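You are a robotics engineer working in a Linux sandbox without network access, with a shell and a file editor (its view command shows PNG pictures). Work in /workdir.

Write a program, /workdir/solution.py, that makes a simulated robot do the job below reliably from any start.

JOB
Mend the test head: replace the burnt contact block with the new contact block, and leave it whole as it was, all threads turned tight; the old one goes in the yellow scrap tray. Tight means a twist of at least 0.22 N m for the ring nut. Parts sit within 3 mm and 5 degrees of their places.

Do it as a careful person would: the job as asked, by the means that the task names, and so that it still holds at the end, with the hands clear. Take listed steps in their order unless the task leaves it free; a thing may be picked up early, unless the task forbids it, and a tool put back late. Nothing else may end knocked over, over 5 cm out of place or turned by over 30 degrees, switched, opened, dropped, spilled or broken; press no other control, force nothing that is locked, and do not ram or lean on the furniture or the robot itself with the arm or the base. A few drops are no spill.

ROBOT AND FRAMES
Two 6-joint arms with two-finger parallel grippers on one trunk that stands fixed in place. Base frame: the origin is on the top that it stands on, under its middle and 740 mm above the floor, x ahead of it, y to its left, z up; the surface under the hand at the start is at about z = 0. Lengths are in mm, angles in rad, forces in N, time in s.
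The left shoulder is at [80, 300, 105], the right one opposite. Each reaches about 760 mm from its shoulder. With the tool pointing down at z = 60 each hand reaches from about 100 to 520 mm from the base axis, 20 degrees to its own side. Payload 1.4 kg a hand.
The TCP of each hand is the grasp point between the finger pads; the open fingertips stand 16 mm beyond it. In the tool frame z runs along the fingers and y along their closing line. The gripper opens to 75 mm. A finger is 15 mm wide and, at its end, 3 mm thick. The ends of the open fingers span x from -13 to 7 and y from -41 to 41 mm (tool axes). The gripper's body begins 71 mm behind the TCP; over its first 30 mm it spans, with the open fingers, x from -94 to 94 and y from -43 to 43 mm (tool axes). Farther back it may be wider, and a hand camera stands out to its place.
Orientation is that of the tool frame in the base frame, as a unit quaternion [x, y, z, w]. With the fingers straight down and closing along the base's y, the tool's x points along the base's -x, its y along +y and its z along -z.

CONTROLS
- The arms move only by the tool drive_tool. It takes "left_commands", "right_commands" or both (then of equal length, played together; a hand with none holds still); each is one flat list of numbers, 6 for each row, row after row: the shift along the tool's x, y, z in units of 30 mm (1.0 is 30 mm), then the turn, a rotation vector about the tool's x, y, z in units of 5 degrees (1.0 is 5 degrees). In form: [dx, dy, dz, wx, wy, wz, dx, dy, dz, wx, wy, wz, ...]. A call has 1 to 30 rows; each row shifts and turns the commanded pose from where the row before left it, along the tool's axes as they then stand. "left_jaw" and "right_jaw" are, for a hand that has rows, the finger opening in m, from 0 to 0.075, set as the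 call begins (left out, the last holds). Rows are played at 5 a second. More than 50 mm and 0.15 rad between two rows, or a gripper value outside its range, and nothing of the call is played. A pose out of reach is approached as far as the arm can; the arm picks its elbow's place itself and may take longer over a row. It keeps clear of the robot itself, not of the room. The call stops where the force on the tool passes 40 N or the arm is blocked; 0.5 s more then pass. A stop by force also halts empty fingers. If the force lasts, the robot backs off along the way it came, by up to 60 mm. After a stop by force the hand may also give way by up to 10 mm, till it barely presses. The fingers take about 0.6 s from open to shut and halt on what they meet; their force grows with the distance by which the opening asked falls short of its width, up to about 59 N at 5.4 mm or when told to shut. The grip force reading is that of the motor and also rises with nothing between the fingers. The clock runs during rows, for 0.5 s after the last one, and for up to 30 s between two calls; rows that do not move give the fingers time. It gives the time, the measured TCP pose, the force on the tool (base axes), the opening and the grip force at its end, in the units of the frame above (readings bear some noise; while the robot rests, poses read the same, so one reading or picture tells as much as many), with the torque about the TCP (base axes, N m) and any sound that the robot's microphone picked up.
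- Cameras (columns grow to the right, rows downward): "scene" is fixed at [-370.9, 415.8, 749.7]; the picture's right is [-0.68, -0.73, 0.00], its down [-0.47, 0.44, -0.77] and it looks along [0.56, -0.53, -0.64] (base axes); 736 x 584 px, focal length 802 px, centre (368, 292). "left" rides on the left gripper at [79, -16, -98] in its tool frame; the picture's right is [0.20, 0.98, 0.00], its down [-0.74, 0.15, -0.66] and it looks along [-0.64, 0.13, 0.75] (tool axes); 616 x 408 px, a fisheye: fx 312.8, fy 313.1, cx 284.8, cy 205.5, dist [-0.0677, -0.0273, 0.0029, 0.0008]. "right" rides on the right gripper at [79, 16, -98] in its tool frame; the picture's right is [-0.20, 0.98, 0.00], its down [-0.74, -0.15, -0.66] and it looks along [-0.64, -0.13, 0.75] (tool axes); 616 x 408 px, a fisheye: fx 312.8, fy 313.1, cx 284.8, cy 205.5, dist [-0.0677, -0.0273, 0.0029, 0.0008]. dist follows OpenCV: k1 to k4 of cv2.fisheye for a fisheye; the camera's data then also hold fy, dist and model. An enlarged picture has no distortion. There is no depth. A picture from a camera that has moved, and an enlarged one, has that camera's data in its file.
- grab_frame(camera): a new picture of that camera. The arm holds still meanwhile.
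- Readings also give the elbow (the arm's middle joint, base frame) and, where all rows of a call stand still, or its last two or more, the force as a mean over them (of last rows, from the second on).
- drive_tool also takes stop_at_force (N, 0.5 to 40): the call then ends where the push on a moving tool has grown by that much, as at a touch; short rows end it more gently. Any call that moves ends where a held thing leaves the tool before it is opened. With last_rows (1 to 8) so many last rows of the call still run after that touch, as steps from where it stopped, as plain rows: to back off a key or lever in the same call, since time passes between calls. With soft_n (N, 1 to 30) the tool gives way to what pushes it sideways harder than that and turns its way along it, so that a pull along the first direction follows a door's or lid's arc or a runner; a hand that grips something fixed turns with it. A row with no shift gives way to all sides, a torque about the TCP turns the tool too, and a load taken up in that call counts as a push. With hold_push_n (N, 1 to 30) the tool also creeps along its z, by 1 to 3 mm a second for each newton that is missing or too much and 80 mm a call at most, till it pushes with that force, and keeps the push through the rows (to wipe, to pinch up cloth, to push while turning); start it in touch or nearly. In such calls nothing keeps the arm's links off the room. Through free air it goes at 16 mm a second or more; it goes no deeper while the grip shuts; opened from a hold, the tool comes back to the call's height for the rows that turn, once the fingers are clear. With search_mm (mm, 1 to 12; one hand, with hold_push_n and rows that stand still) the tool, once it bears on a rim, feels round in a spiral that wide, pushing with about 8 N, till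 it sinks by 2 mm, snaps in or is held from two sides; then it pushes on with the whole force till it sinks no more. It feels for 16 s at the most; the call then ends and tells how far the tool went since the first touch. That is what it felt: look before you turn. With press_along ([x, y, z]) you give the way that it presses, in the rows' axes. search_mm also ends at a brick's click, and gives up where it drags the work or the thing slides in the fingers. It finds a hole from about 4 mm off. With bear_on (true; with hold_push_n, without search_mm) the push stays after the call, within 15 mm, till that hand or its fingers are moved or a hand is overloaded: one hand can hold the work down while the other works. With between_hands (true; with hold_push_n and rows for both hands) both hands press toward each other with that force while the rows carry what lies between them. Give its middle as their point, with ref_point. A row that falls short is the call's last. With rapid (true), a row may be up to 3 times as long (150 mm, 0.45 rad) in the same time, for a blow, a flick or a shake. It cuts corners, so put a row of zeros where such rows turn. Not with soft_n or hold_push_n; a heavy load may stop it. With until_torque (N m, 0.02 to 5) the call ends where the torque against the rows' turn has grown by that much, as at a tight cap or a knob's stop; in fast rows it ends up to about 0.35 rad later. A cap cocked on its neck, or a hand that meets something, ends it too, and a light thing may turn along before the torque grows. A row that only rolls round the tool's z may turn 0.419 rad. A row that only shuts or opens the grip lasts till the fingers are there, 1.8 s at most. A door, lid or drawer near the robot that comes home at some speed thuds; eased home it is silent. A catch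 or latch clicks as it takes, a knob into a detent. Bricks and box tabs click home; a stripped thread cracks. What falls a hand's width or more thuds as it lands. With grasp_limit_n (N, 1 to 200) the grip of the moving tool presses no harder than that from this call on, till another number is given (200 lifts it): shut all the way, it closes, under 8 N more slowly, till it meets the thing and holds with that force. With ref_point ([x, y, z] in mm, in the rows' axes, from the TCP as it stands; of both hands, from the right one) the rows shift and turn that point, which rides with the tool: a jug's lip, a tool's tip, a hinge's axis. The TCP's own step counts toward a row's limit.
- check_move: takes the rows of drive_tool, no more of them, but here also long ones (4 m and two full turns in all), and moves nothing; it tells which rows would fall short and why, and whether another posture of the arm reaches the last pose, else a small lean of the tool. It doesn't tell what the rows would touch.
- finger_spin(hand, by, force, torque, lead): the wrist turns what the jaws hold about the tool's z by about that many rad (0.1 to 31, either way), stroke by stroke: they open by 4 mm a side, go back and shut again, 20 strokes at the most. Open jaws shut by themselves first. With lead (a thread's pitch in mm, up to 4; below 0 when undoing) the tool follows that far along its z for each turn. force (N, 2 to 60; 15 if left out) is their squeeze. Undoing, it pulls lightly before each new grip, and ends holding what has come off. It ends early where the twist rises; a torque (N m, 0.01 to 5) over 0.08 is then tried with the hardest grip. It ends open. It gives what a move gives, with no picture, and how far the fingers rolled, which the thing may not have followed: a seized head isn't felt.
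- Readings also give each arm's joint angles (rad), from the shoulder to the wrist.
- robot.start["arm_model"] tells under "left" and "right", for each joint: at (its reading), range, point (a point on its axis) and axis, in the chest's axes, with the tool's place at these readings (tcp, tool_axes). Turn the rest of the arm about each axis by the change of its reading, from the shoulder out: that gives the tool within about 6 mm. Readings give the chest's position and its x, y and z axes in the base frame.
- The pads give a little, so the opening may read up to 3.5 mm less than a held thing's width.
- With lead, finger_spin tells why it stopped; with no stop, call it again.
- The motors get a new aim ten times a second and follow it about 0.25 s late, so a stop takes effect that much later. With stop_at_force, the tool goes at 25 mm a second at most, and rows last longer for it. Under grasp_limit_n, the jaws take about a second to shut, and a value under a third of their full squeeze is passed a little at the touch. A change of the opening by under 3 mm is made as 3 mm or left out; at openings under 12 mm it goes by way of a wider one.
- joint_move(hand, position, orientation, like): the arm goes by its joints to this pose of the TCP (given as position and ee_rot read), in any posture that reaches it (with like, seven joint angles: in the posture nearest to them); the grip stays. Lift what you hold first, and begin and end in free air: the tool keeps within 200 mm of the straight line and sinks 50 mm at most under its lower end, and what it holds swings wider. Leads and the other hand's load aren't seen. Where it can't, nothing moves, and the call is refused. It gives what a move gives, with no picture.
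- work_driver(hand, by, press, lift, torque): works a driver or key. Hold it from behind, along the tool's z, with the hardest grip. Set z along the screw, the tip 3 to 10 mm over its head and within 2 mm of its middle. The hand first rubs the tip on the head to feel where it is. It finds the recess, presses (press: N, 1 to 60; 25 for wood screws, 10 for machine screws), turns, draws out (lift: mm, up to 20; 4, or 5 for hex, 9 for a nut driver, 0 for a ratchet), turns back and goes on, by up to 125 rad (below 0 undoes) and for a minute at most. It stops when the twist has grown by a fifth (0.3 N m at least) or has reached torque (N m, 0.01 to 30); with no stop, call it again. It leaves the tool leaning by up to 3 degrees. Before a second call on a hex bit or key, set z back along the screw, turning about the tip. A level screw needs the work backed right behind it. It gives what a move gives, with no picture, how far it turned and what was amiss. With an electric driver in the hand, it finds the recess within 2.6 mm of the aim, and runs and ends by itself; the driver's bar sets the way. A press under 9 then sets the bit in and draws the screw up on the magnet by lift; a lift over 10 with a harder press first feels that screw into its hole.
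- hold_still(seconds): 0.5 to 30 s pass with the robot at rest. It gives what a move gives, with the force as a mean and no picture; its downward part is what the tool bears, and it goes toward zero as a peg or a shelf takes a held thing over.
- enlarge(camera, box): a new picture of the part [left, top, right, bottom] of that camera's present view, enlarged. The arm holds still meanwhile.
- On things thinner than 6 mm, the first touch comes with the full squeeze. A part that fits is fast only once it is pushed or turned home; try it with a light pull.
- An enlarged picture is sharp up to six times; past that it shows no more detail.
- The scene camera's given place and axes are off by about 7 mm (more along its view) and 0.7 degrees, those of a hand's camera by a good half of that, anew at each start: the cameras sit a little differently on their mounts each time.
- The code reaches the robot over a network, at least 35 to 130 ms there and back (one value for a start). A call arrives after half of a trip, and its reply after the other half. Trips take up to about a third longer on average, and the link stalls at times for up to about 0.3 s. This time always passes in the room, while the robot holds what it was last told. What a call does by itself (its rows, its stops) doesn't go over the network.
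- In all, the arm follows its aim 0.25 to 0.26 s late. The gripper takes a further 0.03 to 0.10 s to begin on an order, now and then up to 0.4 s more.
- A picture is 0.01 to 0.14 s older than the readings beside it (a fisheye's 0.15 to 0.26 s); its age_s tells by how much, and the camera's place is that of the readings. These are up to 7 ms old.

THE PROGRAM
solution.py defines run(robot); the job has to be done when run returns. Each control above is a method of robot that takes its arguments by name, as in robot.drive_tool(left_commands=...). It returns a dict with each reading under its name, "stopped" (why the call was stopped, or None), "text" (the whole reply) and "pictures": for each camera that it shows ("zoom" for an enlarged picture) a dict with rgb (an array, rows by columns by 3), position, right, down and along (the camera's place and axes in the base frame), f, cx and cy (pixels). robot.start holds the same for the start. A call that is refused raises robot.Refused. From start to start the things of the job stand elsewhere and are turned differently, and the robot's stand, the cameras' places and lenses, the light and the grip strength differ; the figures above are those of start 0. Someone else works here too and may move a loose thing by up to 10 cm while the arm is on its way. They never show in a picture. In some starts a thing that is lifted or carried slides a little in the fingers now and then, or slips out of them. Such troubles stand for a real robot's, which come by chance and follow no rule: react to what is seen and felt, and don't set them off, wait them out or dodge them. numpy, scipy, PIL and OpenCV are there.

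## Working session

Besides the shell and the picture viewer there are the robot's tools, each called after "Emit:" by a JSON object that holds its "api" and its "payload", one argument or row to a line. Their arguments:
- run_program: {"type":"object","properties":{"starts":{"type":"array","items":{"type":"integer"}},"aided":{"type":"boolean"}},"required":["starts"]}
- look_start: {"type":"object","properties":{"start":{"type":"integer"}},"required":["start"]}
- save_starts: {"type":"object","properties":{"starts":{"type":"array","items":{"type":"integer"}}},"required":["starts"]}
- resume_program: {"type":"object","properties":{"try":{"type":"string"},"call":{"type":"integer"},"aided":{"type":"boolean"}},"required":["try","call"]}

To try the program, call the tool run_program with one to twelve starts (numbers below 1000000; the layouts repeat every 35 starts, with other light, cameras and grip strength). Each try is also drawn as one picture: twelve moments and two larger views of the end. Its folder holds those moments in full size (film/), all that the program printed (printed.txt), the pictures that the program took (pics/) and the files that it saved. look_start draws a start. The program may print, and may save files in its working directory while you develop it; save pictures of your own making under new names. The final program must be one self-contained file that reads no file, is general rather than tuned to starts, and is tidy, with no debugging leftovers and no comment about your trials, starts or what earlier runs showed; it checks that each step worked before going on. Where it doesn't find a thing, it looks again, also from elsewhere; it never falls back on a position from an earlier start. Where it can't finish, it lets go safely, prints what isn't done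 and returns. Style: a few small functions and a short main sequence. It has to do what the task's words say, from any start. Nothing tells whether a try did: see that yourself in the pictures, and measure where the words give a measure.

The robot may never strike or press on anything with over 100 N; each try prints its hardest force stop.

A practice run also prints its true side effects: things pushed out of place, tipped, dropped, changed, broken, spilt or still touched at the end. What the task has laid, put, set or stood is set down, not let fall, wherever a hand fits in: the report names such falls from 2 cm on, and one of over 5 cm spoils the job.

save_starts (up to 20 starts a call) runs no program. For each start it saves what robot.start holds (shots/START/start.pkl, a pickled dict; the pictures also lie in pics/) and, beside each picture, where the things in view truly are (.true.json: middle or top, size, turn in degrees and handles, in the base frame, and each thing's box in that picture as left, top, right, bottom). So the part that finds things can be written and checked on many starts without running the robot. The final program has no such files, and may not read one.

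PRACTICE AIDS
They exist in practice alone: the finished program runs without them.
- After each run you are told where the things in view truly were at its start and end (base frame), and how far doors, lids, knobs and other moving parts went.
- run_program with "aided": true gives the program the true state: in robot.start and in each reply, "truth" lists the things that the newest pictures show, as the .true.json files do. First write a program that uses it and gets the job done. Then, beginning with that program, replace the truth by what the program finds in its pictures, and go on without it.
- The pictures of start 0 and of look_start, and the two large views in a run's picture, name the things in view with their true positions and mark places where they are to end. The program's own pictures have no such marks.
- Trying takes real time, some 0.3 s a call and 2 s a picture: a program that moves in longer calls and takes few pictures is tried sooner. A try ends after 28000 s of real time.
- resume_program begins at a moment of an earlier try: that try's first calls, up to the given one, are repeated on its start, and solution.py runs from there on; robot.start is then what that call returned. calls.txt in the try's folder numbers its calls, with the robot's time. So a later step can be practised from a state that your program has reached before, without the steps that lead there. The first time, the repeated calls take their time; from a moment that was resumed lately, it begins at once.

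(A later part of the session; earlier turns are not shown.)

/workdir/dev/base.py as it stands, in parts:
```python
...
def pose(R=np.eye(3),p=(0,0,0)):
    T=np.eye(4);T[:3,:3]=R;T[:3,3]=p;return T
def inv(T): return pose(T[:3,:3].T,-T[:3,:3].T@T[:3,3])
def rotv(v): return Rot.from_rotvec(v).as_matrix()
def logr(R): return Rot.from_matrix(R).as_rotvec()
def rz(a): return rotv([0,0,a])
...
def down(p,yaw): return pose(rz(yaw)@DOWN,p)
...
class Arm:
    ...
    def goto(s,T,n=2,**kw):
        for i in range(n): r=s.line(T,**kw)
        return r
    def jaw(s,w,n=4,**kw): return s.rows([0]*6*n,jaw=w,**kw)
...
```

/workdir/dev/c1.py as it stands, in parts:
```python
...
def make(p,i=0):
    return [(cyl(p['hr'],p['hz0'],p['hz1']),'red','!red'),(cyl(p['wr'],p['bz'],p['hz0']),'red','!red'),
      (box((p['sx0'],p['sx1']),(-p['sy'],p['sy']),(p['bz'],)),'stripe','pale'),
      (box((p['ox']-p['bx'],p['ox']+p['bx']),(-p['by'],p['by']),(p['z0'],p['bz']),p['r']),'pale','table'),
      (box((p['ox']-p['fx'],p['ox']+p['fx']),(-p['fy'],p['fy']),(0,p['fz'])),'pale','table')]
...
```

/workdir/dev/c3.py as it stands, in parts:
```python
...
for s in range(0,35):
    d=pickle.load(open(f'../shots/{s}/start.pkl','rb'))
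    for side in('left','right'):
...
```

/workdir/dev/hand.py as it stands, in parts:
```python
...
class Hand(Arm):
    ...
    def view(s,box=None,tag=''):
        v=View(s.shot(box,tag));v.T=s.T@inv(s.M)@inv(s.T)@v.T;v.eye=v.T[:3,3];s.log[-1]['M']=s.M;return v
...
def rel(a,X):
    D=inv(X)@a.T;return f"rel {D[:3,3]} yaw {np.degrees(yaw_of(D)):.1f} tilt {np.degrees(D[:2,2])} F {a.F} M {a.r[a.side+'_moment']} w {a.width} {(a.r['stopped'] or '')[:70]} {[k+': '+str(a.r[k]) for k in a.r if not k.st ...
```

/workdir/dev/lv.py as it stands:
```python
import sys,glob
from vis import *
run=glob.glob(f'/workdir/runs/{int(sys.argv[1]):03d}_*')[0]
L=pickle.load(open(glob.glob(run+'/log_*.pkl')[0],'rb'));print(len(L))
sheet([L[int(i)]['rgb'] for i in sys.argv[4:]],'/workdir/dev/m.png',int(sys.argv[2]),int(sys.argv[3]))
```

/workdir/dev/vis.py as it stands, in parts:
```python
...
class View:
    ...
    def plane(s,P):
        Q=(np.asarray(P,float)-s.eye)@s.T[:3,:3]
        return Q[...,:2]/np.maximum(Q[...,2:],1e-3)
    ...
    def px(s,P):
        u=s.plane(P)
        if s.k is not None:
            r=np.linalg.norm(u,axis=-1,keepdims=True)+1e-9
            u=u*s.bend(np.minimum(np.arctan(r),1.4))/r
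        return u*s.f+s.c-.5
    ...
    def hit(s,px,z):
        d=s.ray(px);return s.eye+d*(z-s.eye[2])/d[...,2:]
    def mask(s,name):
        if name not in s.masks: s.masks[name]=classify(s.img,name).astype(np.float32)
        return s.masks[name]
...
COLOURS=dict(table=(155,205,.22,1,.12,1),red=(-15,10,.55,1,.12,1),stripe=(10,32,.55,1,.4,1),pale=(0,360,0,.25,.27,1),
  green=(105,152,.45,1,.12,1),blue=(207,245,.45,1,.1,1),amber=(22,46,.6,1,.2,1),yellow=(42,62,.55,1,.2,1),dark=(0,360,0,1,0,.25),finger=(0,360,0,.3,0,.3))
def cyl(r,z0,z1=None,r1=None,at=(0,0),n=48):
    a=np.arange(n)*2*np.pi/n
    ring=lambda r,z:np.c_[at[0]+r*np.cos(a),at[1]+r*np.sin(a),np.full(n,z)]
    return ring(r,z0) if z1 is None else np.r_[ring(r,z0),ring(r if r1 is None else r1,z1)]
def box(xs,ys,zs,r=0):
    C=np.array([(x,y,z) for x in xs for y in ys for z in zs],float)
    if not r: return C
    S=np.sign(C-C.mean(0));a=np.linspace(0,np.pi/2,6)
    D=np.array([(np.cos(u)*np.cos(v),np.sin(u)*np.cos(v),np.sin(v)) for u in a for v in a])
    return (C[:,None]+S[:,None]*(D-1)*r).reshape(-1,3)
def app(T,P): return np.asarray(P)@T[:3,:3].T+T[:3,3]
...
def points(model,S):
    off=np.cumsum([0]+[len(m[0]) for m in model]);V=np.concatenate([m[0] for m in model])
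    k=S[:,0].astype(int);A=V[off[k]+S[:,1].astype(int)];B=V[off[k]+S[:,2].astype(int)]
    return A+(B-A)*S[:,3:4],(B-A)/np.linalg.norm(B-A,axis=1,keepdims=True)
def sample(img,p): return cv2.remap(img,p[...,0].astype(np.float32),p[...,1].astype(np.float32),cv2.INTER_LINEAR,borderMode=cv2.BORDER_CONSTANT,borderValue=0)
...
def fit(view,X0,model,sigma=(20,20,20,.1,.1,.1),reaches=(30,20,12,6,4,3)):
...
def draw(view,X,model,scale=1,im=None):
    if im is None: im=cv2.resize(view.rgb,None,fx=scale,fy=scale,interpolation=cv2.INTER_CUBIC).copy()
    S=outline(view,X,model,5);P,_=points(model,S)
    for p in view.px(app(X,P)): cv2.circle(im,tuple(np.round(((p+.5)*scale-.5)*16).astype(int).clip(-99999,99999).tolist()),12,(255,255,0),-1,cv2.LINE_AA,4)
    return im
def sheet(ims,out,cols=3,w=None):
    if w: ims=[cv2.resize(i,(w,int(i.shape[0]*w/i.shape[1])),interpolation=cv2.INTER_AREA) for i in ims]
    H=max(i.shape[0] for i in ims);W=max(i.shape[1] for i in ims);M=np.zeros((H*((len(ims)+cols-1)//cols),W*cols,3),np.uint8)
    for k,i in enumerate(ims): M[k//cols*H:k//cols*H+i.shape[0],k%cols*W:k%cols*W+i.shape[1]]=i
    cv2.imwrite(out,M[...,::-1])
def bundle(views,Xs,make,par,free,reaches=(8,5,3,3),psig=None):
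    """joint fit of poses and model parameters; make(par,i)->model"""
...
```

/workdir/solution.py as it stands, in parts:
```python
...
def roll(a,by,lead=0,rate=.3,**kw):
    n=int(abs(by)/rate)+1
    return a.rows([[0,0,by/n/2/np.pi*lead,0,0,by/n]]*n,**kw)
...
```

```bash
cd /workdir; tail -1 runs/012*/calls.txt; grep -v ^head runs/012*/printed.txt | cut -c1-170 | head -8
```

```text
209 328.1 s enlarge
rel [ -0.44   0.   110.07] yaw -60.1 tilt [-0.29  0.16] F [-0.3  0.6 -1.8] M [-0.04, -0.02, 0.0] w 56.4  
park rel [-110.14   46.44   62.76] yaw -89.8 tilt [ 0.44 -0.33] F [ 0.7 -0.9 -0.3] M [-0.01, 0.02, 0.0] w 56.4  
[('ring ', [63.0, 153.0, 16.0], 35.0, 0, [0.0, 31.0])]
rel [ 0.25  0.44 72.71] yaw -90.2 tilt [0.11 0.16] F [0.4 0.5 1.7] M [-0.01, 0.0, -0.02] w 46.8  
rel [-0.62  2.82 93.76] yaw -90.1 tilt [-0.57  1.28] F [ 0.6  0.1 -1.1] M [-0.02, 0.0, -0.01] w 46.8  
park rel [73.61 99.56 17.4 ] yaw -49.9 tilt [-0.31 -0.22] F [-0.8 -0.3 -0.2] M [-0.01, 0.02, -0.01] w 46.8 stopped in row 2 (left hand): the force on the tool changed by 
[('guide', [255.0, 199.0, 6.0], -50.0, 0, [0.0, 11.0])]
rel [ 0.34  0.51 61.92] yaw -90.2 tilt [-0.02  0.24] F [ 2.2  0.3 -0.3] M [-0.03, 0.02, 0.01] w 23.5  
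```

```bash
cd /workdir/dev; rm m.png; python3 lv.py 12 4 470 0 3 6 13 15 19 23 26 32 36 40 41
```

```text
43
```

View /workdir/dev/m.png

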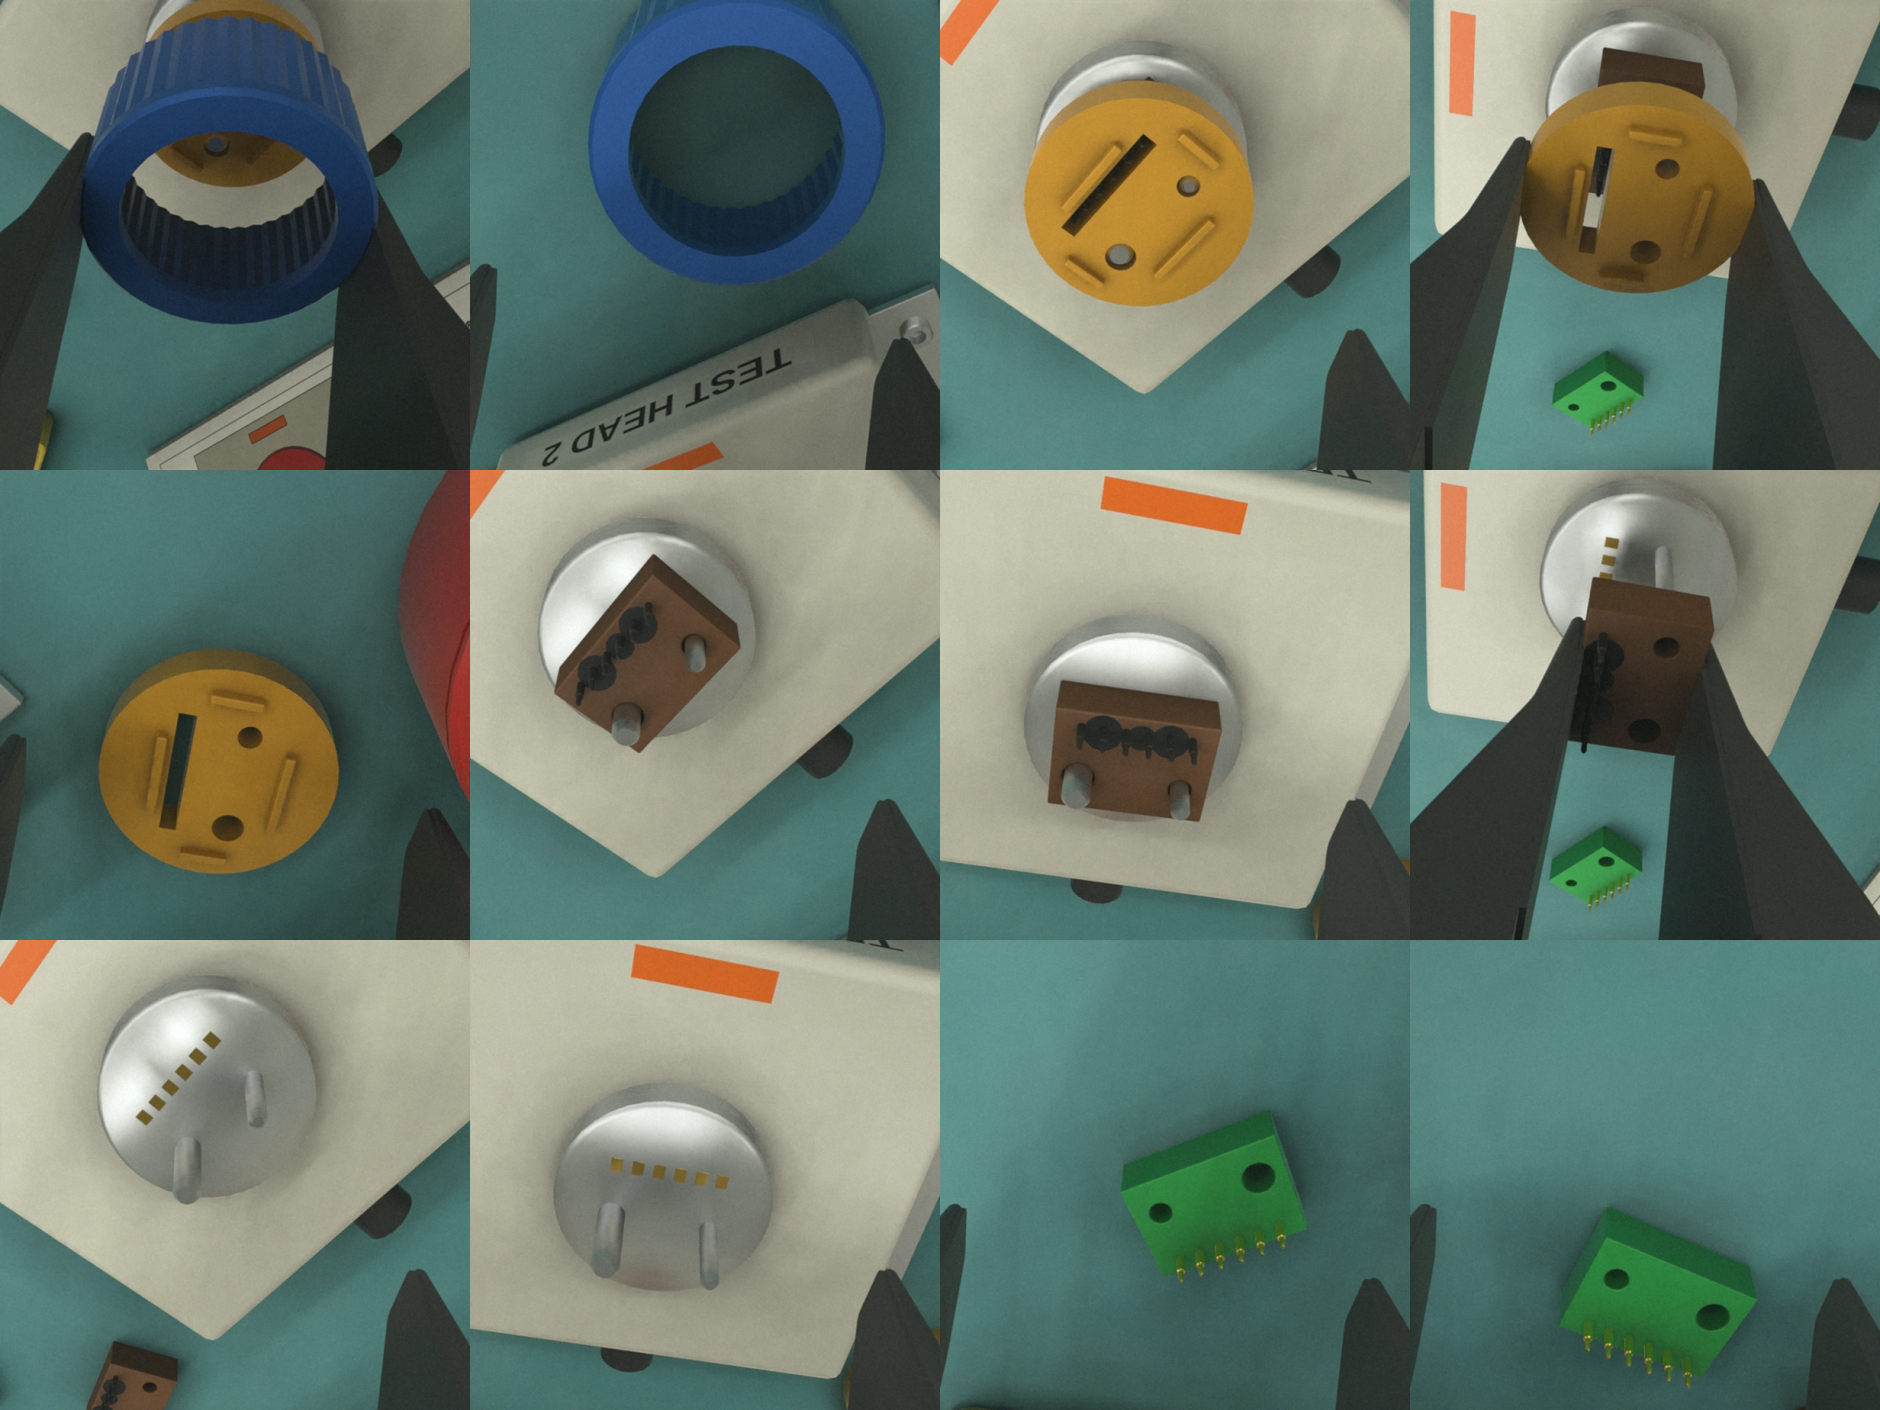

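```bash
cd /workdir/dev; cat > c4.py <<'E'
from vis import *
import json
def hsv(c): 
    h,s,v=cv2.cvtColor(np.float32(c)[None,None]/255,cv2.COLOR_RGB2HSV)[0,0];return h,s,v
rows={}
for s in range(35):
    d=pickle.load(open(f'../shots/{s}/start.pkl','rb'))
    th={t['name']:t for t in json.load(open(f'../shots/{s}/pics/000_scene.true.json'))['things'] if 'centre' in t}
    if th['new contact block']['centre'][2]!=10 or th['new contact block']['tilt']: print(s,th['new contact block'])
    for c in ('scene','left','right'):
        v=View(d['pictures'][c]);m=v.mask('table')>0
        col=np.median(v.img[m],0);rows.setdefault('table '+c[:1].replace('r','l'),[]).append(np.r_[hsv(col),col/col[1]])
        if c!='scene':
            rows.setdefault('finger',[]).append(np.r_[hsv(np.median(v.img[260:290,375:395] if c=='left' else v.img[260:290,175:195],(0,1))),0,0,0])
        else:
          for n,rng in(('new contact block',(90,160)),('dust hood',(-20,20)),('yellow scrap tray',(30,70))):
            l,t,r,b=th[n]['box'];I=v.img[max(t,0):b,max(l,0):r].reshape(-1,3);H=cv2.cvtColor(I[None]/255,cv2.COLOR_RGB2HSV)[0]
            k=((H[:,0]-rng[0])%360<rng[1]-rng[0])&(H[:,1]>.45)
            if k.sum()>10: h=hsv(np.median(I[k],0));rows.setdefault(n,[]).append(np.r_[(h[0]+30)%360-30,h[1:],k.sum(),0,0])
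            else: print('hidden',s,n)
for k,r in rows.items(): r=np.array(r);print(k,r.min(0),np.median(r,0),r.max(0))
L=pickle.load(open('../runs/012_start3/log_left.pkl','rb'))
k=616/470
for i,pts in {0:dict(top=(110,160),side=(230,60),far=(230,310),inside=(230,260),grazing=(120,70)),6:dict(top=(200,200),side=(200,92),rib=(150,178),box=(100,300),boss=(170,70),stripe=(25,25)),13:dict(top=(230,200),side=(230,92),shade=(230,285),hole=(258,168),hole2=(237,250),brown=(240,70),finger=(90,330),stripe=(52,60)),19:dict(top=(180,200),side=(180,95)),26:dict(top=(240,210),side=(240,125),far=(260,270),pad=(201,72)),40:dict(top=(270,270),side=(270,210),hole=(318,235),table=(100,100),shadow=(300,160)),15:dict(top=(220,300),side=(220,190),shadow=(220,165),hole=(227,358))}.items():
    im=View(L[i]).img
    print(i,{n:tuple(np.round(hsv(im[int(y*k),int(x*k)]),2).astype(float).round(2).tolist()) for n,(x,y) in pts.items()})
E
python3 c4.py
```

```text
2 {'name': 'new contact block', 'centre': [255.0, 145.0, 18.0], 'size': [34.0, 24.0, 21.0], 'yaw': -82.0, 'tilt': 0, 'foot_top_z': [8.0, 29.0], 'box': [332, 227, 361, 255]}Traceback (most recent call last):
  File "/workdir/dev/c4.py", line 17, in <module>
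    l,t,r,b=th[n]['box'];I=v.img[max(t,0):b,max(l,0):r].reshape(-1,3);H=cv2.cvtColor(I[None]/255,cv2.COLOR_RGB2HSV)[0]
            ~~~~~^^^^^^^
KeyError: 'box'
```

```bash
cd /workdir/dev; sed -i "s/l,t,r,b=th\[n\]\['box'\]/l,t,r,b=th[n].get('box',[0,0,2,2])/" c4.py; python3 c4.py
```

```text
2 {'name': 'new contact block', 'centre': [255.0, 145.0, 18.0], 'size': [34.0, 24.0, 21.0], 'yaw': -82.0, 'tilt': 0, 'foot_top_z': [8.0, 29.0], 'box': [332, 227, 361, 255]}
hidden 12 new contact block
33 {'name': 'new contact block', 'centre': [9.0, 174.0, 18.0], 'size': [34.0, 24.0, 21.0], 'yaw': 6.0, 'tilt': 0, 'foot_top_z': [8.0, 29.0], 'box': [284, 248, 305, 266]}
34 {'name': 'new contact block', 'centre': [49.0, 487.0, 14.0], 'size': [34.0, 24.0, 21.0], 'yaw': 112.0, 'tilt': 15, 'foot_top_z': [0.0, 29.0], 'box': [202, 309, 222, 322]}
table s [168.32   0.3    0.42   0.6    1.     0.94] [177.37   0.35   0.47   0.65   1.     0.98] [186.12   0.43   0.73   0.7    1.     1.05]
new contact block [124.31   0.47   0.36 120.     0.     0.  ] [131.68   0.57   0.47 332.5    0.     0.  ] [137.29   0.61   0.73 702.     0.     0.  ]
dust hood [  2.06   0.64   0.44 784.     0.     0.  ] [   3.65    0.69    0.56 2002.      0.      0.  ] [   4.99    0.72    0.89 3185.      0.      0.  ]
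yellow scrap tray [ 43.61   0.53   0.51 706.     0.     0.  ] [  47.34    0.6     0.62 3243.      0.      0.  ] [  52.54    0.64    0.88 9122.      0.      0.  ]
table l [156.77   0.27   0.35   0.54   1.     0.89] [176.06   0.35   0.46   0.65   1.     0.98] [190.17   0.51   0.66   0.73   1.     1.09]
finger [37.67  0.05  0.12  0.    0.    0.  ] [119.76   0.1    0.17   0.     0.     0.  ] [189.87   0.32   0.24   0.     0.     0.  ]
0 {'top': (213.59, 0.69, 0.34), 'side': (215.11, 0.52, 0.38), 'far': (214.73, 0.59, 0.24), 'inside': (213.49, 0.37, 0.15), 'grazing': (183.14, 0.04, 0.49)}
6 {'top': (38.42, 0.74, 0.76), 'side': (37.38, 0.59, 0.6), 'rib': (38.89, 0.73, 0.76), 'box': (59.7, 0.13, 0.75), 'boss': (93.2, 0.04, 0.88), 'stripe': (20.35, 0.71, 0.9)}
13 {'top': (39.15, 0.72, 0.48), 'side': (40.51, 0.63, 0.55), 'shade': (38.11, 0.58, 0.36), 'hole': (36.38, 0.48, 0.24), 'hole2': (36.33, 0.49, 0.19), 'brown': (30.02, 0.42, 0.25), 'finger': (171.96, 0.31, 0.56), 'stripe': (18.99, 0.6, 0.92)}
19 {'top': (25.78, 0.45, 0.36), 'side': (32.25, 0.42, 0.27)}
26 {'top': (30.92, 0.37, 0.21), 'side': (29.26, 0.46, 0.29), 'far': (32.09, 0.26, 0.16), 'pad': (42.11, 0.61, 0.46)}
40 {'top': (129.89, 0.63, 0.46), 'side': (138.52, 0.65, 0.35), 'hole': (141.66, 0.45, 0.15), 'table': (173.38, 0.34, 0.57), 'shadow': (169.68, 0.37, 0.41)}
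15 {'top': (38.11, 0.75, 0.61), 'side': (44.5, 0.58, 0.35), 'shadow': (168.93, 0.32, 0.36), 'hole': (37.22, 0.63, 0.24)}
```

```bash
cd /workdir/dev; cat > v2.py <<'E'
from vis import *
import vis
COLOURS.update(red=(-15,12,.38,1,.12,1),amber=(30,50,.5,1,.2,1),blue=(203,245,.3,1,.1,1),green=(105,152,.45,1,.1,1),gold=(30,55,.35,1,.2,1))
def outline(view,X,model,step):
    out=[];hide=[]
    for k,(V,cin,cout) in enumerate(model):
        u=(view.plane(app(X,V))*view.f[0]).astype(np.float32);i=cv2.convexHull(u).astype(float) ;i=cv2.convexHull(u,returnPoints=False).ravel();u=u[i]
        flat=np.ptp(V[:,2])==0
        if cin is not None and len(i)>2:
            L=np.linalg.norm(np.roll(u,-1,0)-u,axis=1);cum=np.r_[0,np.cumsum(L)]
            d=np.linspace(0,cum[-1],int(np.clip(cum[-1]/step,10,300)),endpoint=False)+.01
            e=np.searchsorted(cum,d)-1;t=(d-cum[e])/L[e];e2=(e+1)%len(i)
            p=u[e]+(u[e2]-u[e])*t[:,None];keep=np.ones(len(p),bool)
            for w,occ in hide:
                if flat and not occ: continue
                E=np.roll(w,-1,0)-w;E=E/(np.linalg.norm(E,axis=1,keepdims=True)+1e-9)
                keep&=((p[:,None,1]-w[:,1])*E[:,0]-(p[:,None,0]-w[:,0])*E[:,1]).min(1)<-3
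            out.append(np.c_[np.full(len(p),k),i[e],i[e2],t][keep])
        if not flat: hide.append((u,cin is None))
    return np.concatenate(out)
def measure(view,X,model,reach,step=5):
    S=outline(view,X,model,step);P,D=points(model,S)
    p=view.px(app(X,P));t=view.px(app(X,P+D*.1))-p;t/=np.linalg.norm(t,axis=1,keepdims=True)+1e-12
    n=np.c_[t[:,1],-t[:,0]];W=4;o=np.arange(-reach-W,reach+W+1);L=2*reach+1
    line=p[:,None]+n[:,None]*o[None,:,None];score=np.zeros((len(p),L))
    I=lambda a:sum(a[:,j:j+L] for j in range(W))/W;O=lambda a:sum(a[:,W+1+j:W+1+j+L] for j in range(W))/W
    for k,(V,a,b) in enumerate(model):
        m=S[:,0]==k
        if not m.any(): continue
        B=sample(view.mask(b),line[m])
        if a in('hole','crease'):
            lum=np.log(sample(view.img,line[m]).max(2)+8);d=O(lum)-I(lum)
            score[m]=np.tanh(d/.3)*(O(B)>.4) if a=='hole' else np.tanh(abs(d)/.1)*np.minimum(I(B),O(B))*(reach<10)
        else:
            A=sample(view.mask(a),line[m]);score[m]=np.minimum(I(A),O(B))+.1*(I(A)+O(B)-2)
    best=np.argmax(score-.25*np.abs(o[W:-W])/reach,1);ok=score[np.arange(len(p)),best]>.55
    m=p+n*(best-reach)[:,None];oo=np.arange(-3.5,3.6,.5)
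    for it in range(2):
        prof=sum(sample(view.img,m[:,None]+n[:,None]*oo[None,:,None]+t[:,None]*j) for j in (-1.5,0,1.5))/3
        dc=prof[:,-2:].mean(1)-prof[:,:2].mean(1)
        g=np.maximum(np.einsum('ijk,ik->ij',np.diff(prof,axis=1),dc),0)**2
        m=m+n*((g*(oo[1:]-.25)).sum(1)/(g.sum(1)+1e-9))[:,None]
    H,Wd=view.rgb.shape[:2];inside=(p>4).all(1)&(p<[Wd-5,H-5]).all(1)
    return S[ok&inside],m[ok&inside],n[ok&inside],inside.sum()
vis.outline=outline;vis.measure=measure
def mv(l):
    v=View(l);v.T=l['T']@inv(l['M'])@inv(l['T'])@v.T;v.eye=v.T[:3,3];return v
def centroid(v,name,z):
    n,lab,st,c=cv2.connectedComponentsWithStats(v.mask(name).astype(np.uint8));return v.hit(c[1+st[1:,4].argmax()],z)-[0,0,z]
E
cat > c5.py <<'E'
from v2 import *
L=pickle.load(open('../runs/012_start3/log_left.pkl','rb'));L8=pickle.load(open('../runs/008_start3/log_left.pkl','rb'))
R0=L[5]['X'][:3,:3];ims=[]
def go(name,ls,yaws,make,par,fixed,cls,z,show):
    V=[mv(l) for l in ls];Xs=[fit(v,pose(R0@rz(np.radians(y)),centroid(v,cls,z)),make(par),sigma=(10,10,10,.01,.01,.1),reaches=(40,30,20,12,8))[0] for v,y in zip(V,yaws)]
    print(name);Xs,par=bundle(V,Xs,make,par,[k for k in par if k not in fixed],reaches=(20,12,8,5,3,3))
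    for X in Xs: print('  ',X[:3,3],np.degrees(logr(X[:3,:3])))
    ims.extend(draw(V[i],Xs[i],make(par)) for i in show)
blk=lambda p,i=0:[(box((-p['x'],p['x']),(-p['y'],p['y']),(0,p['h'])),'green','!green'),(box((-p['x'],p['x']),(-p['y'],p['y']),(p['h'],)),'crease','green'),(cyl(p['r1'],p['h'],at=(p['x1'],p['y1']),n=24),'hole','green'),(cyl(p['r2'],p['h'],at=(p['x2'],p['y2']),n=24),'hole','green')]
go('block',L[39:43],[144]*4,blk,dict(x=12,y=17,h=12,r1=3.5,x1=5,y1=-11,r2=2.5,x2=5,y2=11),('y',),'green',8,[2])
pl=lambda p,i=0:[(cyl(p['r'],0,p['h']),'amber','!amber'),(cyl(p['r'],p['h']),'crease','amber'),(cyl(p['r1'],p['h'],at=(p['x1'],p['y1']),n=24),'hole','amber'),(cyl(p['r2'],p['h'],at=(p['x2'],p['y2']),n=24),'hole','amber'),(box((p['sx0'],p['sx1']),(-p['sy'],p['sy']),(p['h'],)),'hole','amber')]
ls=[L[i] for i in (6,8,10,15,16,17)]
V=[mv(l) for l in ls]
par=dict(r=24,h=8,r1=3.5,x1=5,y1=-11,r2=2.5,x2=5,y2=11,sx0=-9,sx1=-5,sy=13)
Xs=[L[i-1]['X']@pose(p=(0,0,56)) for i in (6,8,10)]+[pose(R0@rz(np.radians(40)),centroid(v,'amber',6)) for v in V[3:]]
Xs=[fit(v,X,pl(par),sigma=(10,10,10,.01,.01,.1))[0] for v,X in zip(V,Xs)]
Xs,par=bundle(V,Xs,pl,par,[k for k in par if k!='r'],reaches=(20,12,8,5,3,3));ims.append(draw(V[0],Xs[0],pl(par)));ims.append(draw(V[4],Xs[4],pl(par)))
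for i,X in zip((6,8,10),Xs): D=inv(L[i-1]['X'])@X;print('  ',D[:3,3],np.degrees(logr(D[:3,:3])))
nut=lambda p,i=0:[(np.r_[cyl(p['r0'],0),cyl(p['r'],p['h1']),cyl(p['r2'],p['h'])],'blue','!blue'),(cyl(p['ri'],p['h']),'!blue','blue'),(cyl(p['r2'],p['h']),'crease','blue')]
ls=[L8[i] for i in (10,12,14,16)]+L[2:5];V=[mv(l) for l in ls];par=dict(r0=28.5,r=29,h1=30,r2=28,h=31,ri=21)
Xs=[L8[i-1]['X']@pose(p=(0,0,38)) for i in (10,12,14,16)]+[pose(R0,centroid(v,'blue',20)) for v in V[4:]]
Xs=[fit(v,X,nut(par),sigma=(10,10,10,.01,.01,.001),reaches=(50,40,30,20,12,8))[0] for v,X in zip(V,Xs)]
Xs,par=bundle(V,Xs,nut,par,['r0','h1','r2','ri'],reaches=(20,12,8,5,3,3));ims.append(draw(V[1],Xs[1],nut(par)));ims.append(draw(V[6],Xs[6],nut(par)))
for i,X in zip((10,12,14,16),Xs): D=inv(L8[i-1]['X'])@X;print('  ',D[:3,3],np.degrees(logr(D[:3,:3])))
hood=lambda p,i=0:[(np.r_[cyl(p['r0'],0),cyl(34,p['h1']),cyl(p['r2'],p['h'])],'red','!red'),(cyl(p['rk'],p['hk']),'crease','red')]
ls=[L8[i] for i in (1,2,3,4,8)];V=[mv(l) for l in ls];par=dict(r0=33.5,h1=40.5,r2=33,h=42,rk=9.5,hk=64.5)
Xs=[L8[i]['X']@pose(p=(0,0,34)) for i in (1,2,3,3)]+[pose(R0,centroid(V[-1],'red',30))]
Xs=[fit(v,X,hood(par),sigma=(10,10,10,.01,.01,.001))[0] for v,X in zip(V[:4],Xs)]
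Xs,par=bundle(V[:4],Xs,hood,par,list(par),reaches=(8,5,3,3));ims.append(draw(V[3],Xs[3],hood(par)))
for i,X in zip((1,2,3,3),Xs): D=inv(L8[i]['X'])@X;print('  ',D[:3,3],np.degrees(logr(D[:3,:3])))
sheet(ims,'m.png')
E
rm m.png; python3 c5.py
```

```text
block
rms 0.3188543075248953 in 0.9730569948186528 965
{'x': 11.95, 'h': 11.71, 'r1': 3.47, 'x1': 3.97, 'y1': -11.02, 'r2': 2.49, 'x2': 3.97, 'y2': 11.07} [0.01 0.03 0.01 0.01 0.01 0.01 0.02 0.02]
   [188.71 -49.82   3.46] [  2.7   -0.68 141.82]
   [190.95 -53.55   3.9 ] [  2.5   -0.43 141.82]
   [191.98 -52.17   4.64] [  2.81  -0.25 142.41]
   [191.61 -54.     3.69] [  2.71  -0.49 141.36]
rms 0.2093362168124017 in 0.9752798507462687 2144
{'h': 9.03, 'r1': 3.38, 'x1': 3.99, 'y1': -10.99, 'r2': 2.39, 'x2': 4.0, 'y2': 11.0, 'sx0': -10.23, 'sx1': -6.75, 'sy': 13.54} [0.02 0.01 0.01 0.01 0.01 0.01 0.01 0.01 0.01 0.01]
   [-0.08 -0.03 55.97] [0.15 0.2  1.56]
   [ 0.91 -0.48 56.37] [0.12 0.13 2.36]
   [-0.46 -1.22 56.29] [0.02 0.2  1.04]
rms 0.3834630239387027 in 0.9063670411985019 2937
{'r0': 27.67, 'h1': 29.78, 'r2': 28.01, 'ri': 21.12} [0.02 0.02 0.01 0.  ]
   [-0.05  0.14 38.25] [ 0.06  0.13 -0.31]
   [-0.22  0.07 38.15] [0.09 0.18 0.55]
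   [-0.18 -0.08 38.49] [ 0.   -0.08  0.06]
   [ 0.02  0.25 38.22] [0.03 0.05 0.11]
rms 0.32570912892176407 in 0.9016641452344932 661
{'r0': 33.68, 'h1': 42.65, 'r2': 33.91, 'h': 42.82, 'rk': 9.96, 'hk': 65.54} [0.04 0.13 0.89 0.89 0.02 0.19]
   [-0.05  0.07 32.95] [0.31 0.42 1.07]
   [ 0.02  0.02 32.74] [0.43 0.32 0.35]
   [ 0.04 -0.15 32.64] [ 0.42  0.39 -0.47]
   [ 0.35 -0.16 32.75] [0.4  0.31 0.93]
```

View /workdir/dev/m.png

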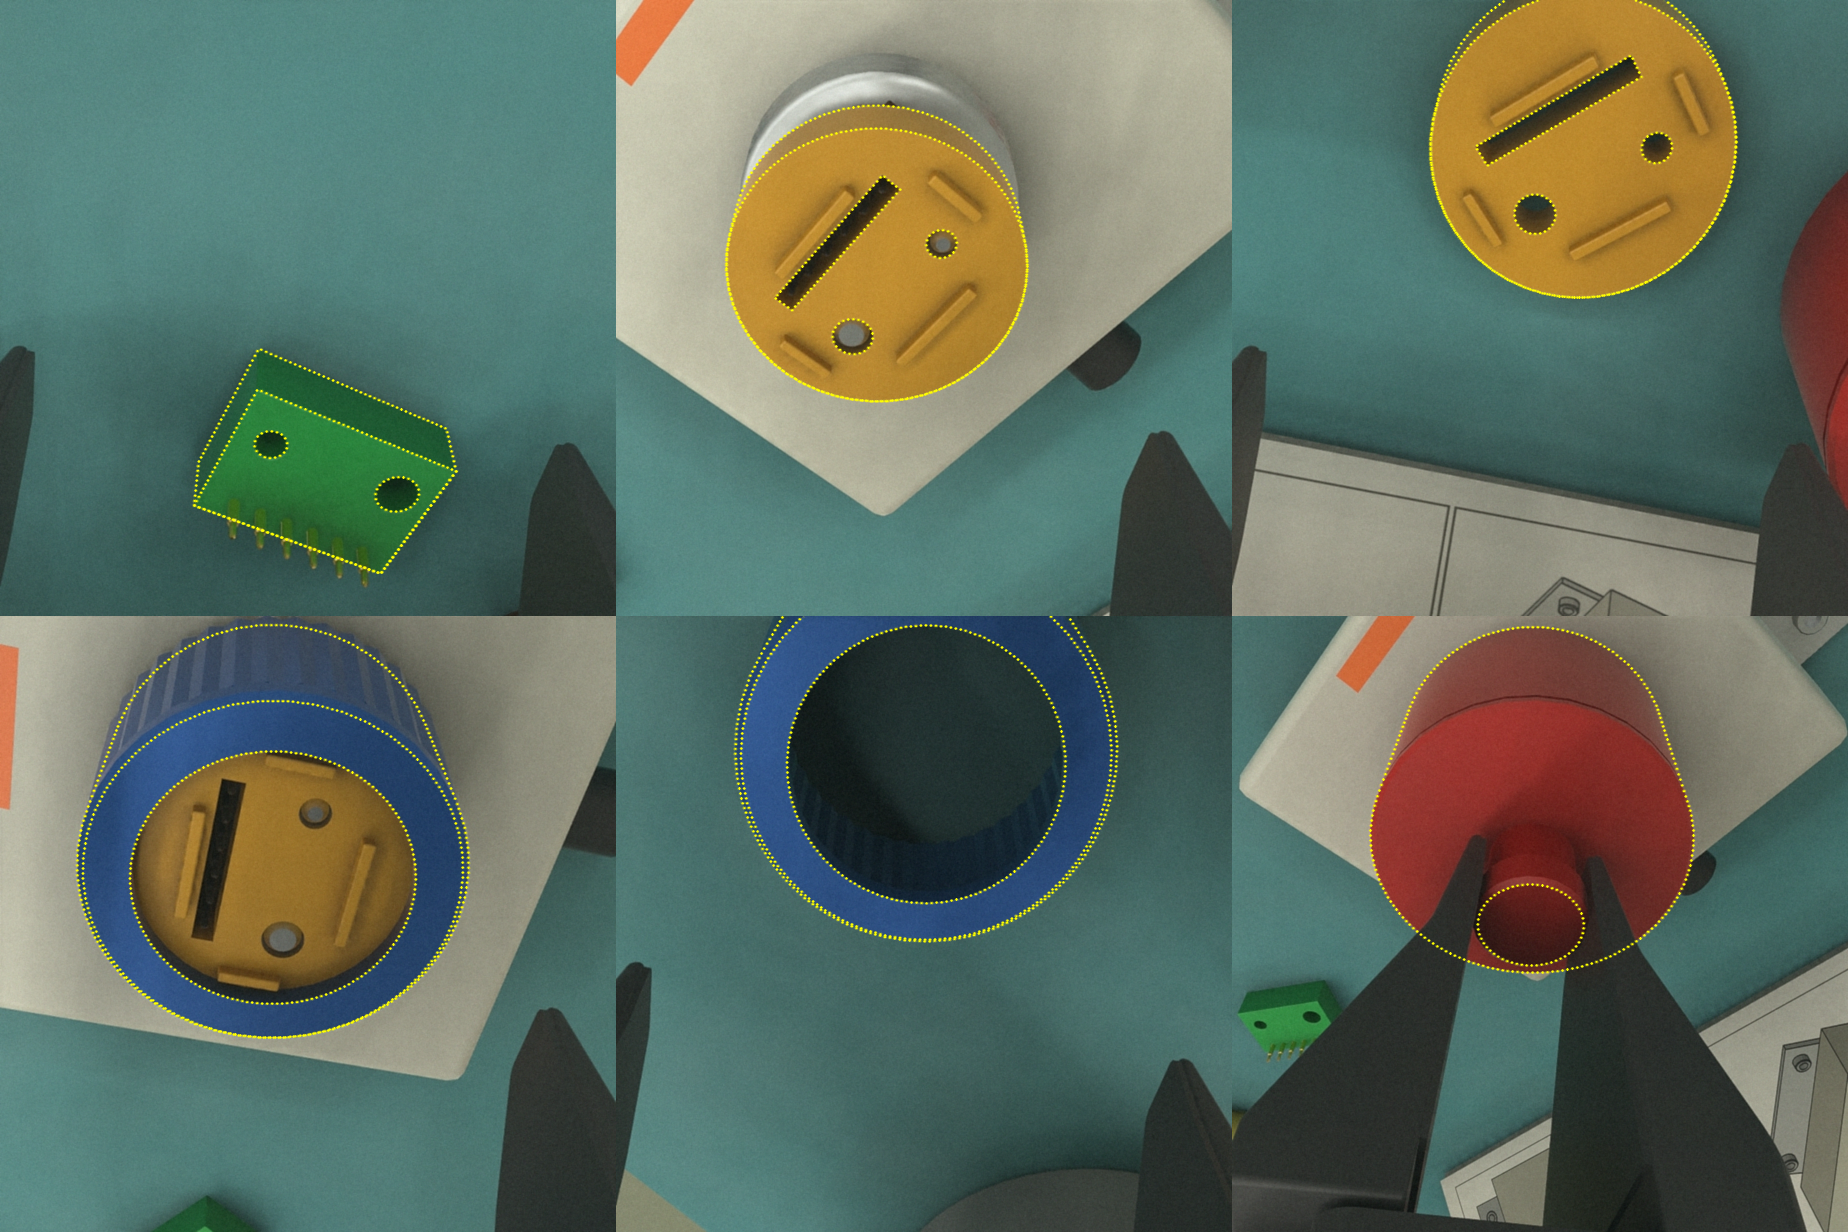

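```bash
cd /workdir; cat > solution.py <<'E'
import sys; sys.path.insert(0,'/workdir/dev')
from base import *
R=np.radians
def run(robot):
    a=Arm(robot,'left');a.goto(down((300,300,130),0))
    why={}
    def ok(path):
        path=[a.T]+path
        rows=np.array([np.r_[(D:=inv(A)@B)[:3,3]/30,logr(D[:3,:3])/R(5)] for A,B in zip(path,path[1:])])
        t=robot.check_move(left_commands=rows.ravel().tolist())['text']
        if 'every row' in t: return '.'
        k='j' if 'at its end' in t else 'c'
        why.setdefault(k,[]).append(t);return k
    P=lambda r,az,z,rel:down((60+r*np.cos(az),300+r*np.sin(az),z),az+rel)
    for z in (18,70,130):
        print('z',z)
        for rel in (-110,-90,-60,-30,0,30,60,90):
            print(f'{rel:5d}',''.join(ok([P(240,0,130,R(rel)),P(r,0,130,R(rel)),P(r,0,z,R(rel))]) for r in range(110,231,15)))
    for rel in (-70,0,70):
        print('mast rel',rel)
        for y in (140,110,80,50,0):
            s=''
            for x in (0,30,60,90,120):
                az=np.arctan2(y-300,x-60);r=np.hypot(y-300,x-60)
                s+=ok([P(240,-.7,130,R(rel)),P(r,az,130,R(rel)),P(r,az,18,R(rel))])
            print(y,s)
    for k in why: print(k,why[k][0],'\n',why[k][-1])
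E
```

```text
(no output)
```

Emit:
{"api": "run_program", "payload": {
  "starts": [1],
  "aided": true
}}

```text
start 1: the program ran to its end; ended at 18 s after 293 calls; force stops 0; side effects: none; picture: runs/013_start1/film.png
truly, at the start (base frame, mm): new contact block middle [22.0, 117.0, 10.0], turned -91.0 degrees; dust hood middle [175.0, 50.0, 66.0], turned -90.0 degrees; yellow scrap tray top [106.0, -156.0, 4.0], turned -104.0 degrees; nest plate middle [455.0, -390.0, 9.0], turned -95.0 degrees; antistatic pad middle [155.0, 270.0, 4.0], turned -90.0 degrees; leaflet middle [471.0, -22.0, 133.0], turned -79.0 degrees; yellow scrap tray middle [106.0, -156.0, 11.0], turned -104.0 degrees
truly, at the end (base frame, mm): new contact block middle [22.0, 117.0, 10.0], turned -91.0 degrees; dust hood middle [175.0, 50.0, 66.0], turned -90.0 degrees; yellow scrap tray top [106.0, -156.0, 4.0], turned -104.0 degrees; nest plate middle [455.0, -390.0, 9.0], turned -95.0 degrees; antistatic pad middle [155.0, 270.0, 4.0], turned -90.0 degrees; leaflet middle [471.0, -22.0, 133.0], turned -79.0 degrees; yellow scrap tray middle [106.0, -156.0, 11.0], turned -104.0 degrees
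z 18
 -110 jcc......
  -90 cc.......
  -60 c........
  -30 cccc.....
    0 cccc.....
   30 c........
   60 c........
   90 cc.......
z 70
 -110 jc.......
  -90 c........
  -60 c........
  -30 cc.......
    0 cc.......
   30 .........
   60 c........
   90 cc.......
z 130
 -110 j........
  -90 .........
  -60 .........
  -30 .........
    0 .........
   30 .........
   60 .........
   90 .........
mast rel -70
140 ..cc.
110 ccc..
80 cccc.
50 ccccc
0 ccccc
mast rel 0
140 cccc.
110 ccc..
80 cccc.
50 cccc.
0 cccc.
mast rel 70
140 .ccc.
110 c....
80 ccc..
50 ccc..
0 cccc.
j left hand would fall short: row 2, 3 (row 2: joint 4 at its end (1 is at the shoulder); short by 12.0 mm and 0.0 rad; no clear posture reaches the last pose from here; it does with the tool turned by [0.175, 0.489, 0.0] rad about the base axes) 
 left hand would fall short: row 2, 3 (row 2: joint 4 at its end (1 is at the shoulder); short by 12.0 mm and 0.0 rad; no clear posture reaches the last pose from here)
c left hand would fall short: row 3 (row 3: the arm would meet the robot's body; short by 86.0 mm and 0.0 rad; no clear posture reaches the last pose from here; it does with the tool turned by [0.087, 0.244, 0.0] rad about the base axes) 
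 left hand would fall short: row 3 (row 3: the arm would meet the robot's body; short by 74.0 mm and 0.0 rad; no clear posture reaches the last pose from here; it does with the tool turned by [-0.262, 0.07, 0.0] rad about the base axes)
```

```bash
cd /workdir; cat > solution.py <<'E'
import sys,re; sys.path.insert(0,'/workdir/dev')
from base import *
R=np.radians
def run(robot):
    a=Arm(robot,'left');a.goto(down((300,300,130),0));a.jaw(45)
    def ok(path):
        path=[a.T]+path
        rows=np.array([np.r_[(D:=inv(A)@B)[:3,3]/30,logr(D[:3,:3])/R(5)] for A,B in zip(path,path[1:])])
        t=robot.check_move(left_commands=rows.ravel().tolist())['text']
        if 'every row' in t: return '   .'
        m=re.search(r'\(row (\d).*short by ([\d.]+)',t)
        return ('j' if 'at its end' in t else 'c' if m[1]=='4' else 'h')+f'{float(m[2]):3.0f}'
    P=lambda r,az,z,rel:down((60+r*np.cos(az),300+r*np.sin(az),z),az+rel)
    rels=range(-105,116,20);print('       ',*[f'{r:4d}' for r in rels])
    for x,y in ((34,78),(12,100),(22,117),(58,115),(98,59),(70,40)):
        az=np.arctan2(y-300,x-60);r=np.hypot(y-300,x-60);print(x,y,'az',np.degrees(az).round())
        for pitch,roll in ((0,0),(-25,0),(25,0),(0,-12),(0,12)):
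            s=[]
            for rel in rels:
                T=P(r,az,18,R(rel))@pose(p=(0,0,14))@pose(rotv([R(roll),R(pitch),0]))@pose(p=(0,0,-14))
                H=T.copy();H[2,3]=90
                s.append(ok([P(240,-.7,130,R(rel)),P(r,az+.4,130,R(rel)),H,T]))
            print(f'{pitch:3d} {roll:3d}',*s)
E
```

```text
(no output)
```

Emit:
{"api": "run_program", "payload": {
  "starts": [1],
  "aided": true
}}

```text
start 1: the program ran to its end; ended at 23 s after 363 calls; force stops 0; side effects: none; picture: runs/014_start1/film.png
truly, at the start (base frame, mm): new contact block middle [22.0, 117.0, 10.0], turned -91.0 degrees; dust hood middle [175.0, 50.0, 66.0], turned -90.0 degrees; yellow scrap tray top [106.0, -156.0, 4.0], turned -104.0 degrees; nest plate middle [455.0, -390.0, 9.0], turned -95.0 degrees; antistatic pad middle [155.0, 270.0, 4.0], turned -90.0 degrees; leaflet middle [471.0, -22.0, 133.0], turned -79.0 degrees; yellow scrap tray middle [106.0, -156.0, 11.0], turned -104.0 degrees
truly, at the end (base frame, mm): new contact block middle [22.0, 117.0, 10.0], turned -91.0 degrees; dust hood middle [175.0, 50.0, 66.0], turned -90.0 degrees; yellow scrap tray top [106.0, -156.0, 4.0], turned -104.0 degrees; nest plate middle [455.0, -390.0, 9.0], turned -95.0 degrees; antistatic pad middle [155.0, 270.0, 4.0], turned -90.0 degrees; leaflet middle [471.0, -22.0, 133.0], turned -79.0 degrees; yellow scrap tray middle [106.0, -156.0, 11.0], turned -104.0 degrees
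        -105  -85  -65  -45  -25   -5   15   35   55   75   95  115
34 78 az -97.0
  0   0 h 24 h 25 h 38 h 29 h 42 h 27 h  7 c 58 c 32 c 15 c 12 h 21
-25   0 c 17 c 19 c 40 c 13    .    . c 41 c 13 c 58 h  8 h 11 h 59
 25   0 h 58 h 61 h 57 h 56 h 56 h 34 h 16 c 73 c 43 c 11    .    .
  0 -12    . c  6 h 35 h 29 h 47 h 36 h 19 h  5 c 47 c 45 c 37 h 32
  0  12 h 34 h 49 h 39 h 29 h 36 h 16 c 51 c 24    .    .    .    .
12 100 az -103.0
  0   0    . h 43 h 45 h 37 h 24 h 45 h 28 h  6 c 40    .    .    .
-25   0 c  3    .    .    .    . c 59    .    .    .    . h  6 j 42
 25   0    . h 73 h 69 h 60 h 61 h 56 h 34 h 12 c 63    .    .    .
  0 -12    .    .    . h 47 h 43 h 53 h 37 h 17 c 67 c 28 c  6 c  6
  0  12 h 53 h 50 h 52 h 39 h 26 h 37 h 16 c 35    .    .    .    .
22 117 az -102.0
  0   0    .    . h 16 h 28 h 18 h  5 c 34 c 37    .    .    .    .
-25   0    .    .    .    . c 59 h 10    .    .    .    .    . j 39
 25   0    .    . h 62 h 54 h 39 h 40 h 25 h  5 c 17    .    .    .
  0 -12    .    .    .    . h 34 h 27 h 19 h  7 c 35    .    .    .
  0  12 h 20 h 40 h 30 h 18 c 68 c 26 c 21    .    .    .    . c  6
58 115 az -91.0
  0   0    .    . c 51 c 35    . c 26    .    .    .    .    .    .
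-25   0    .    .    .    . c 63 h 10    .    .    .    .    . j 38
 25   0    . h 34 h 40 h 27 h 15 h 11 c 27    .    .    .    .    .
  0 -12    .    .    . c 19 h  8 c 69 c 48    .    .    .    .    .
  0  12 h 10 h  4 c 42 c 44    . c 16    .    .    .    .    .    .
98 59 az -81.0
  0   0 c 39 c 45 c 25 c 60 c 28    .    .    .    .    .    .    .
-25   0    .    .    .    .    .    .    .    .    .    . h 25 j 43
 25   0 h 27 h 21 h 21 h 21 c 66 j  9 j  5    .    .    .    .    .
  0 -12    . c 36 c 26 c 71 c 55 c  8    .    .    . c 37 c 19    .
  0  12 h  7 c 50 c 32 c 32    .    .    .    .    .    .    . c  5
70 40 az -88.0
  0   0 h 30 h 22 h 20 h 30 h  6 c 55 c 48 c 45 c 37    . h 12 c 61
-25   0 c 35 c  8    . c  6 c 39 c 28 c 44 c 47 c 53 c 46 h 50 j 44
 25   0 h 51 h 44 h 50 h 45 h 13 j 18 j 18 c 41    .    .    .    .
  0 -12 c 43 h 21 h 19 h 36 h 19 c 72 c 57 c 56 c 47 h 21 h 12    .
  0  12 h 38 h 21 h 21 h 20 c 46 c 32 c 36 c  7    .    .    . h 12
```

```bash
cd /workdir; head -14 runs/014*/printed.txt
```

```text
        -105  -85  -65  -45  -25   -5   15   35   55   75   95  115
34 78 az -97.0
  0   0 h 24 h 25 h 38 h 29 h 42 h 27 h  7 c 58 c 32 c 15 c 12 h 21
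-25   0 c 17 c 19 c 40 c 13    .    . c 41 c 13 c 58 h  8 h 11 h 59
 25   0 h 58 h 61 h 57 h 56 h 56 h 34 h 16 c 73 c 43 c 11    .    .
  0 -12    . c  6 h 35 h 29 h 47 h 36 h 19 h  5 c 47 c 45 c 37 h 32
  0  12 h 34 h 49 h 39 h 29 h 36 h 16 c 51 c 24    .    .    .    .
12 100 az -103.0
  0   0    . h 43 h 45 h 37 h 24 h 45 h 28 h  6 c 40    .    .    .
-25   0 c  3    .    .    .    . c 59    .    .    .    . h  6 j 42
 25   0    . h 73 h 69 h 60 h 61 h 56 h 34 h 12 c 63    .    .    .
  0 -12    .    .    . h 47 h 43 h 53 h 37 h 17 c 67 c 28 c  6 c  6
  0  12 h 53 h 50 h 52 h 39 h 26 h 37 h 16 c 35    .    .    .    .
22 117 az -102.0
```

```bash
cd /workdir/dev; cat > c6.py <<'E'
from v2 import *
import json
ims=[]
for s in (3,5):
    d=pickle.load(open(f'../shots/{s}/start.pkl','rb'));v=View(d['pictures']['scene'])
    t=[t for t in json.load(open(f'../shots/{s}/pics/000_scene.true.json'))['things'] if t['name']=='leaflet'][0]
    X=pose(rz(np.radians(t['yaw']+90)),t['centre'][:2]+[0]);im=v.rgb.copy()
    for top,c in((35,(255,0,0)),(60,(0,0,255))):
        P=v.px(app(X,[(-96.5,-210,0),(-96.5,210,0),(top,210,265),(top,-210,265),(-96.5,-210,0),(96.5,-210,0)]))
        cv2.polylines(im,[P.round().astype(np.int32)],False,c,1)
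    ims.append(im[:500,236:])
L=pickle.load(open('../runs/012_start3/log_left.pkl','rb'))
v=mv(L[36]);pads=[(box((-9.7,-7.3),(y-1.2,y+1.2),(44.1,)),'gold','pale') for y in (np.arange(6)-2.5)*4.5]
X,q,r=fit(v,L[35]['X'],pads,sigma=(2,2,1,.002,.002,.02),reaches=(8,5,3));print((inv(L[35]['X'])@X)[:3,3],q,r)
im=draw(v,X,pads,2)
for z in (44,62,64): im=draw(v,X,[(cyl(3,z,at=(4,-11)),'a','a'),(cyl(2,z,at=(4,11)),'a','a')],2,im)
im=draw(v,X,[(cyl(24,44),'a','a')],2,im)
ims.append(im[440:940,330:830])
sheet(ims,'m.png')
E
rm m.png; python3 c6.py
```

```text
[-0.76 -0.44  1.86] 0.8 0.4235717688115641
```

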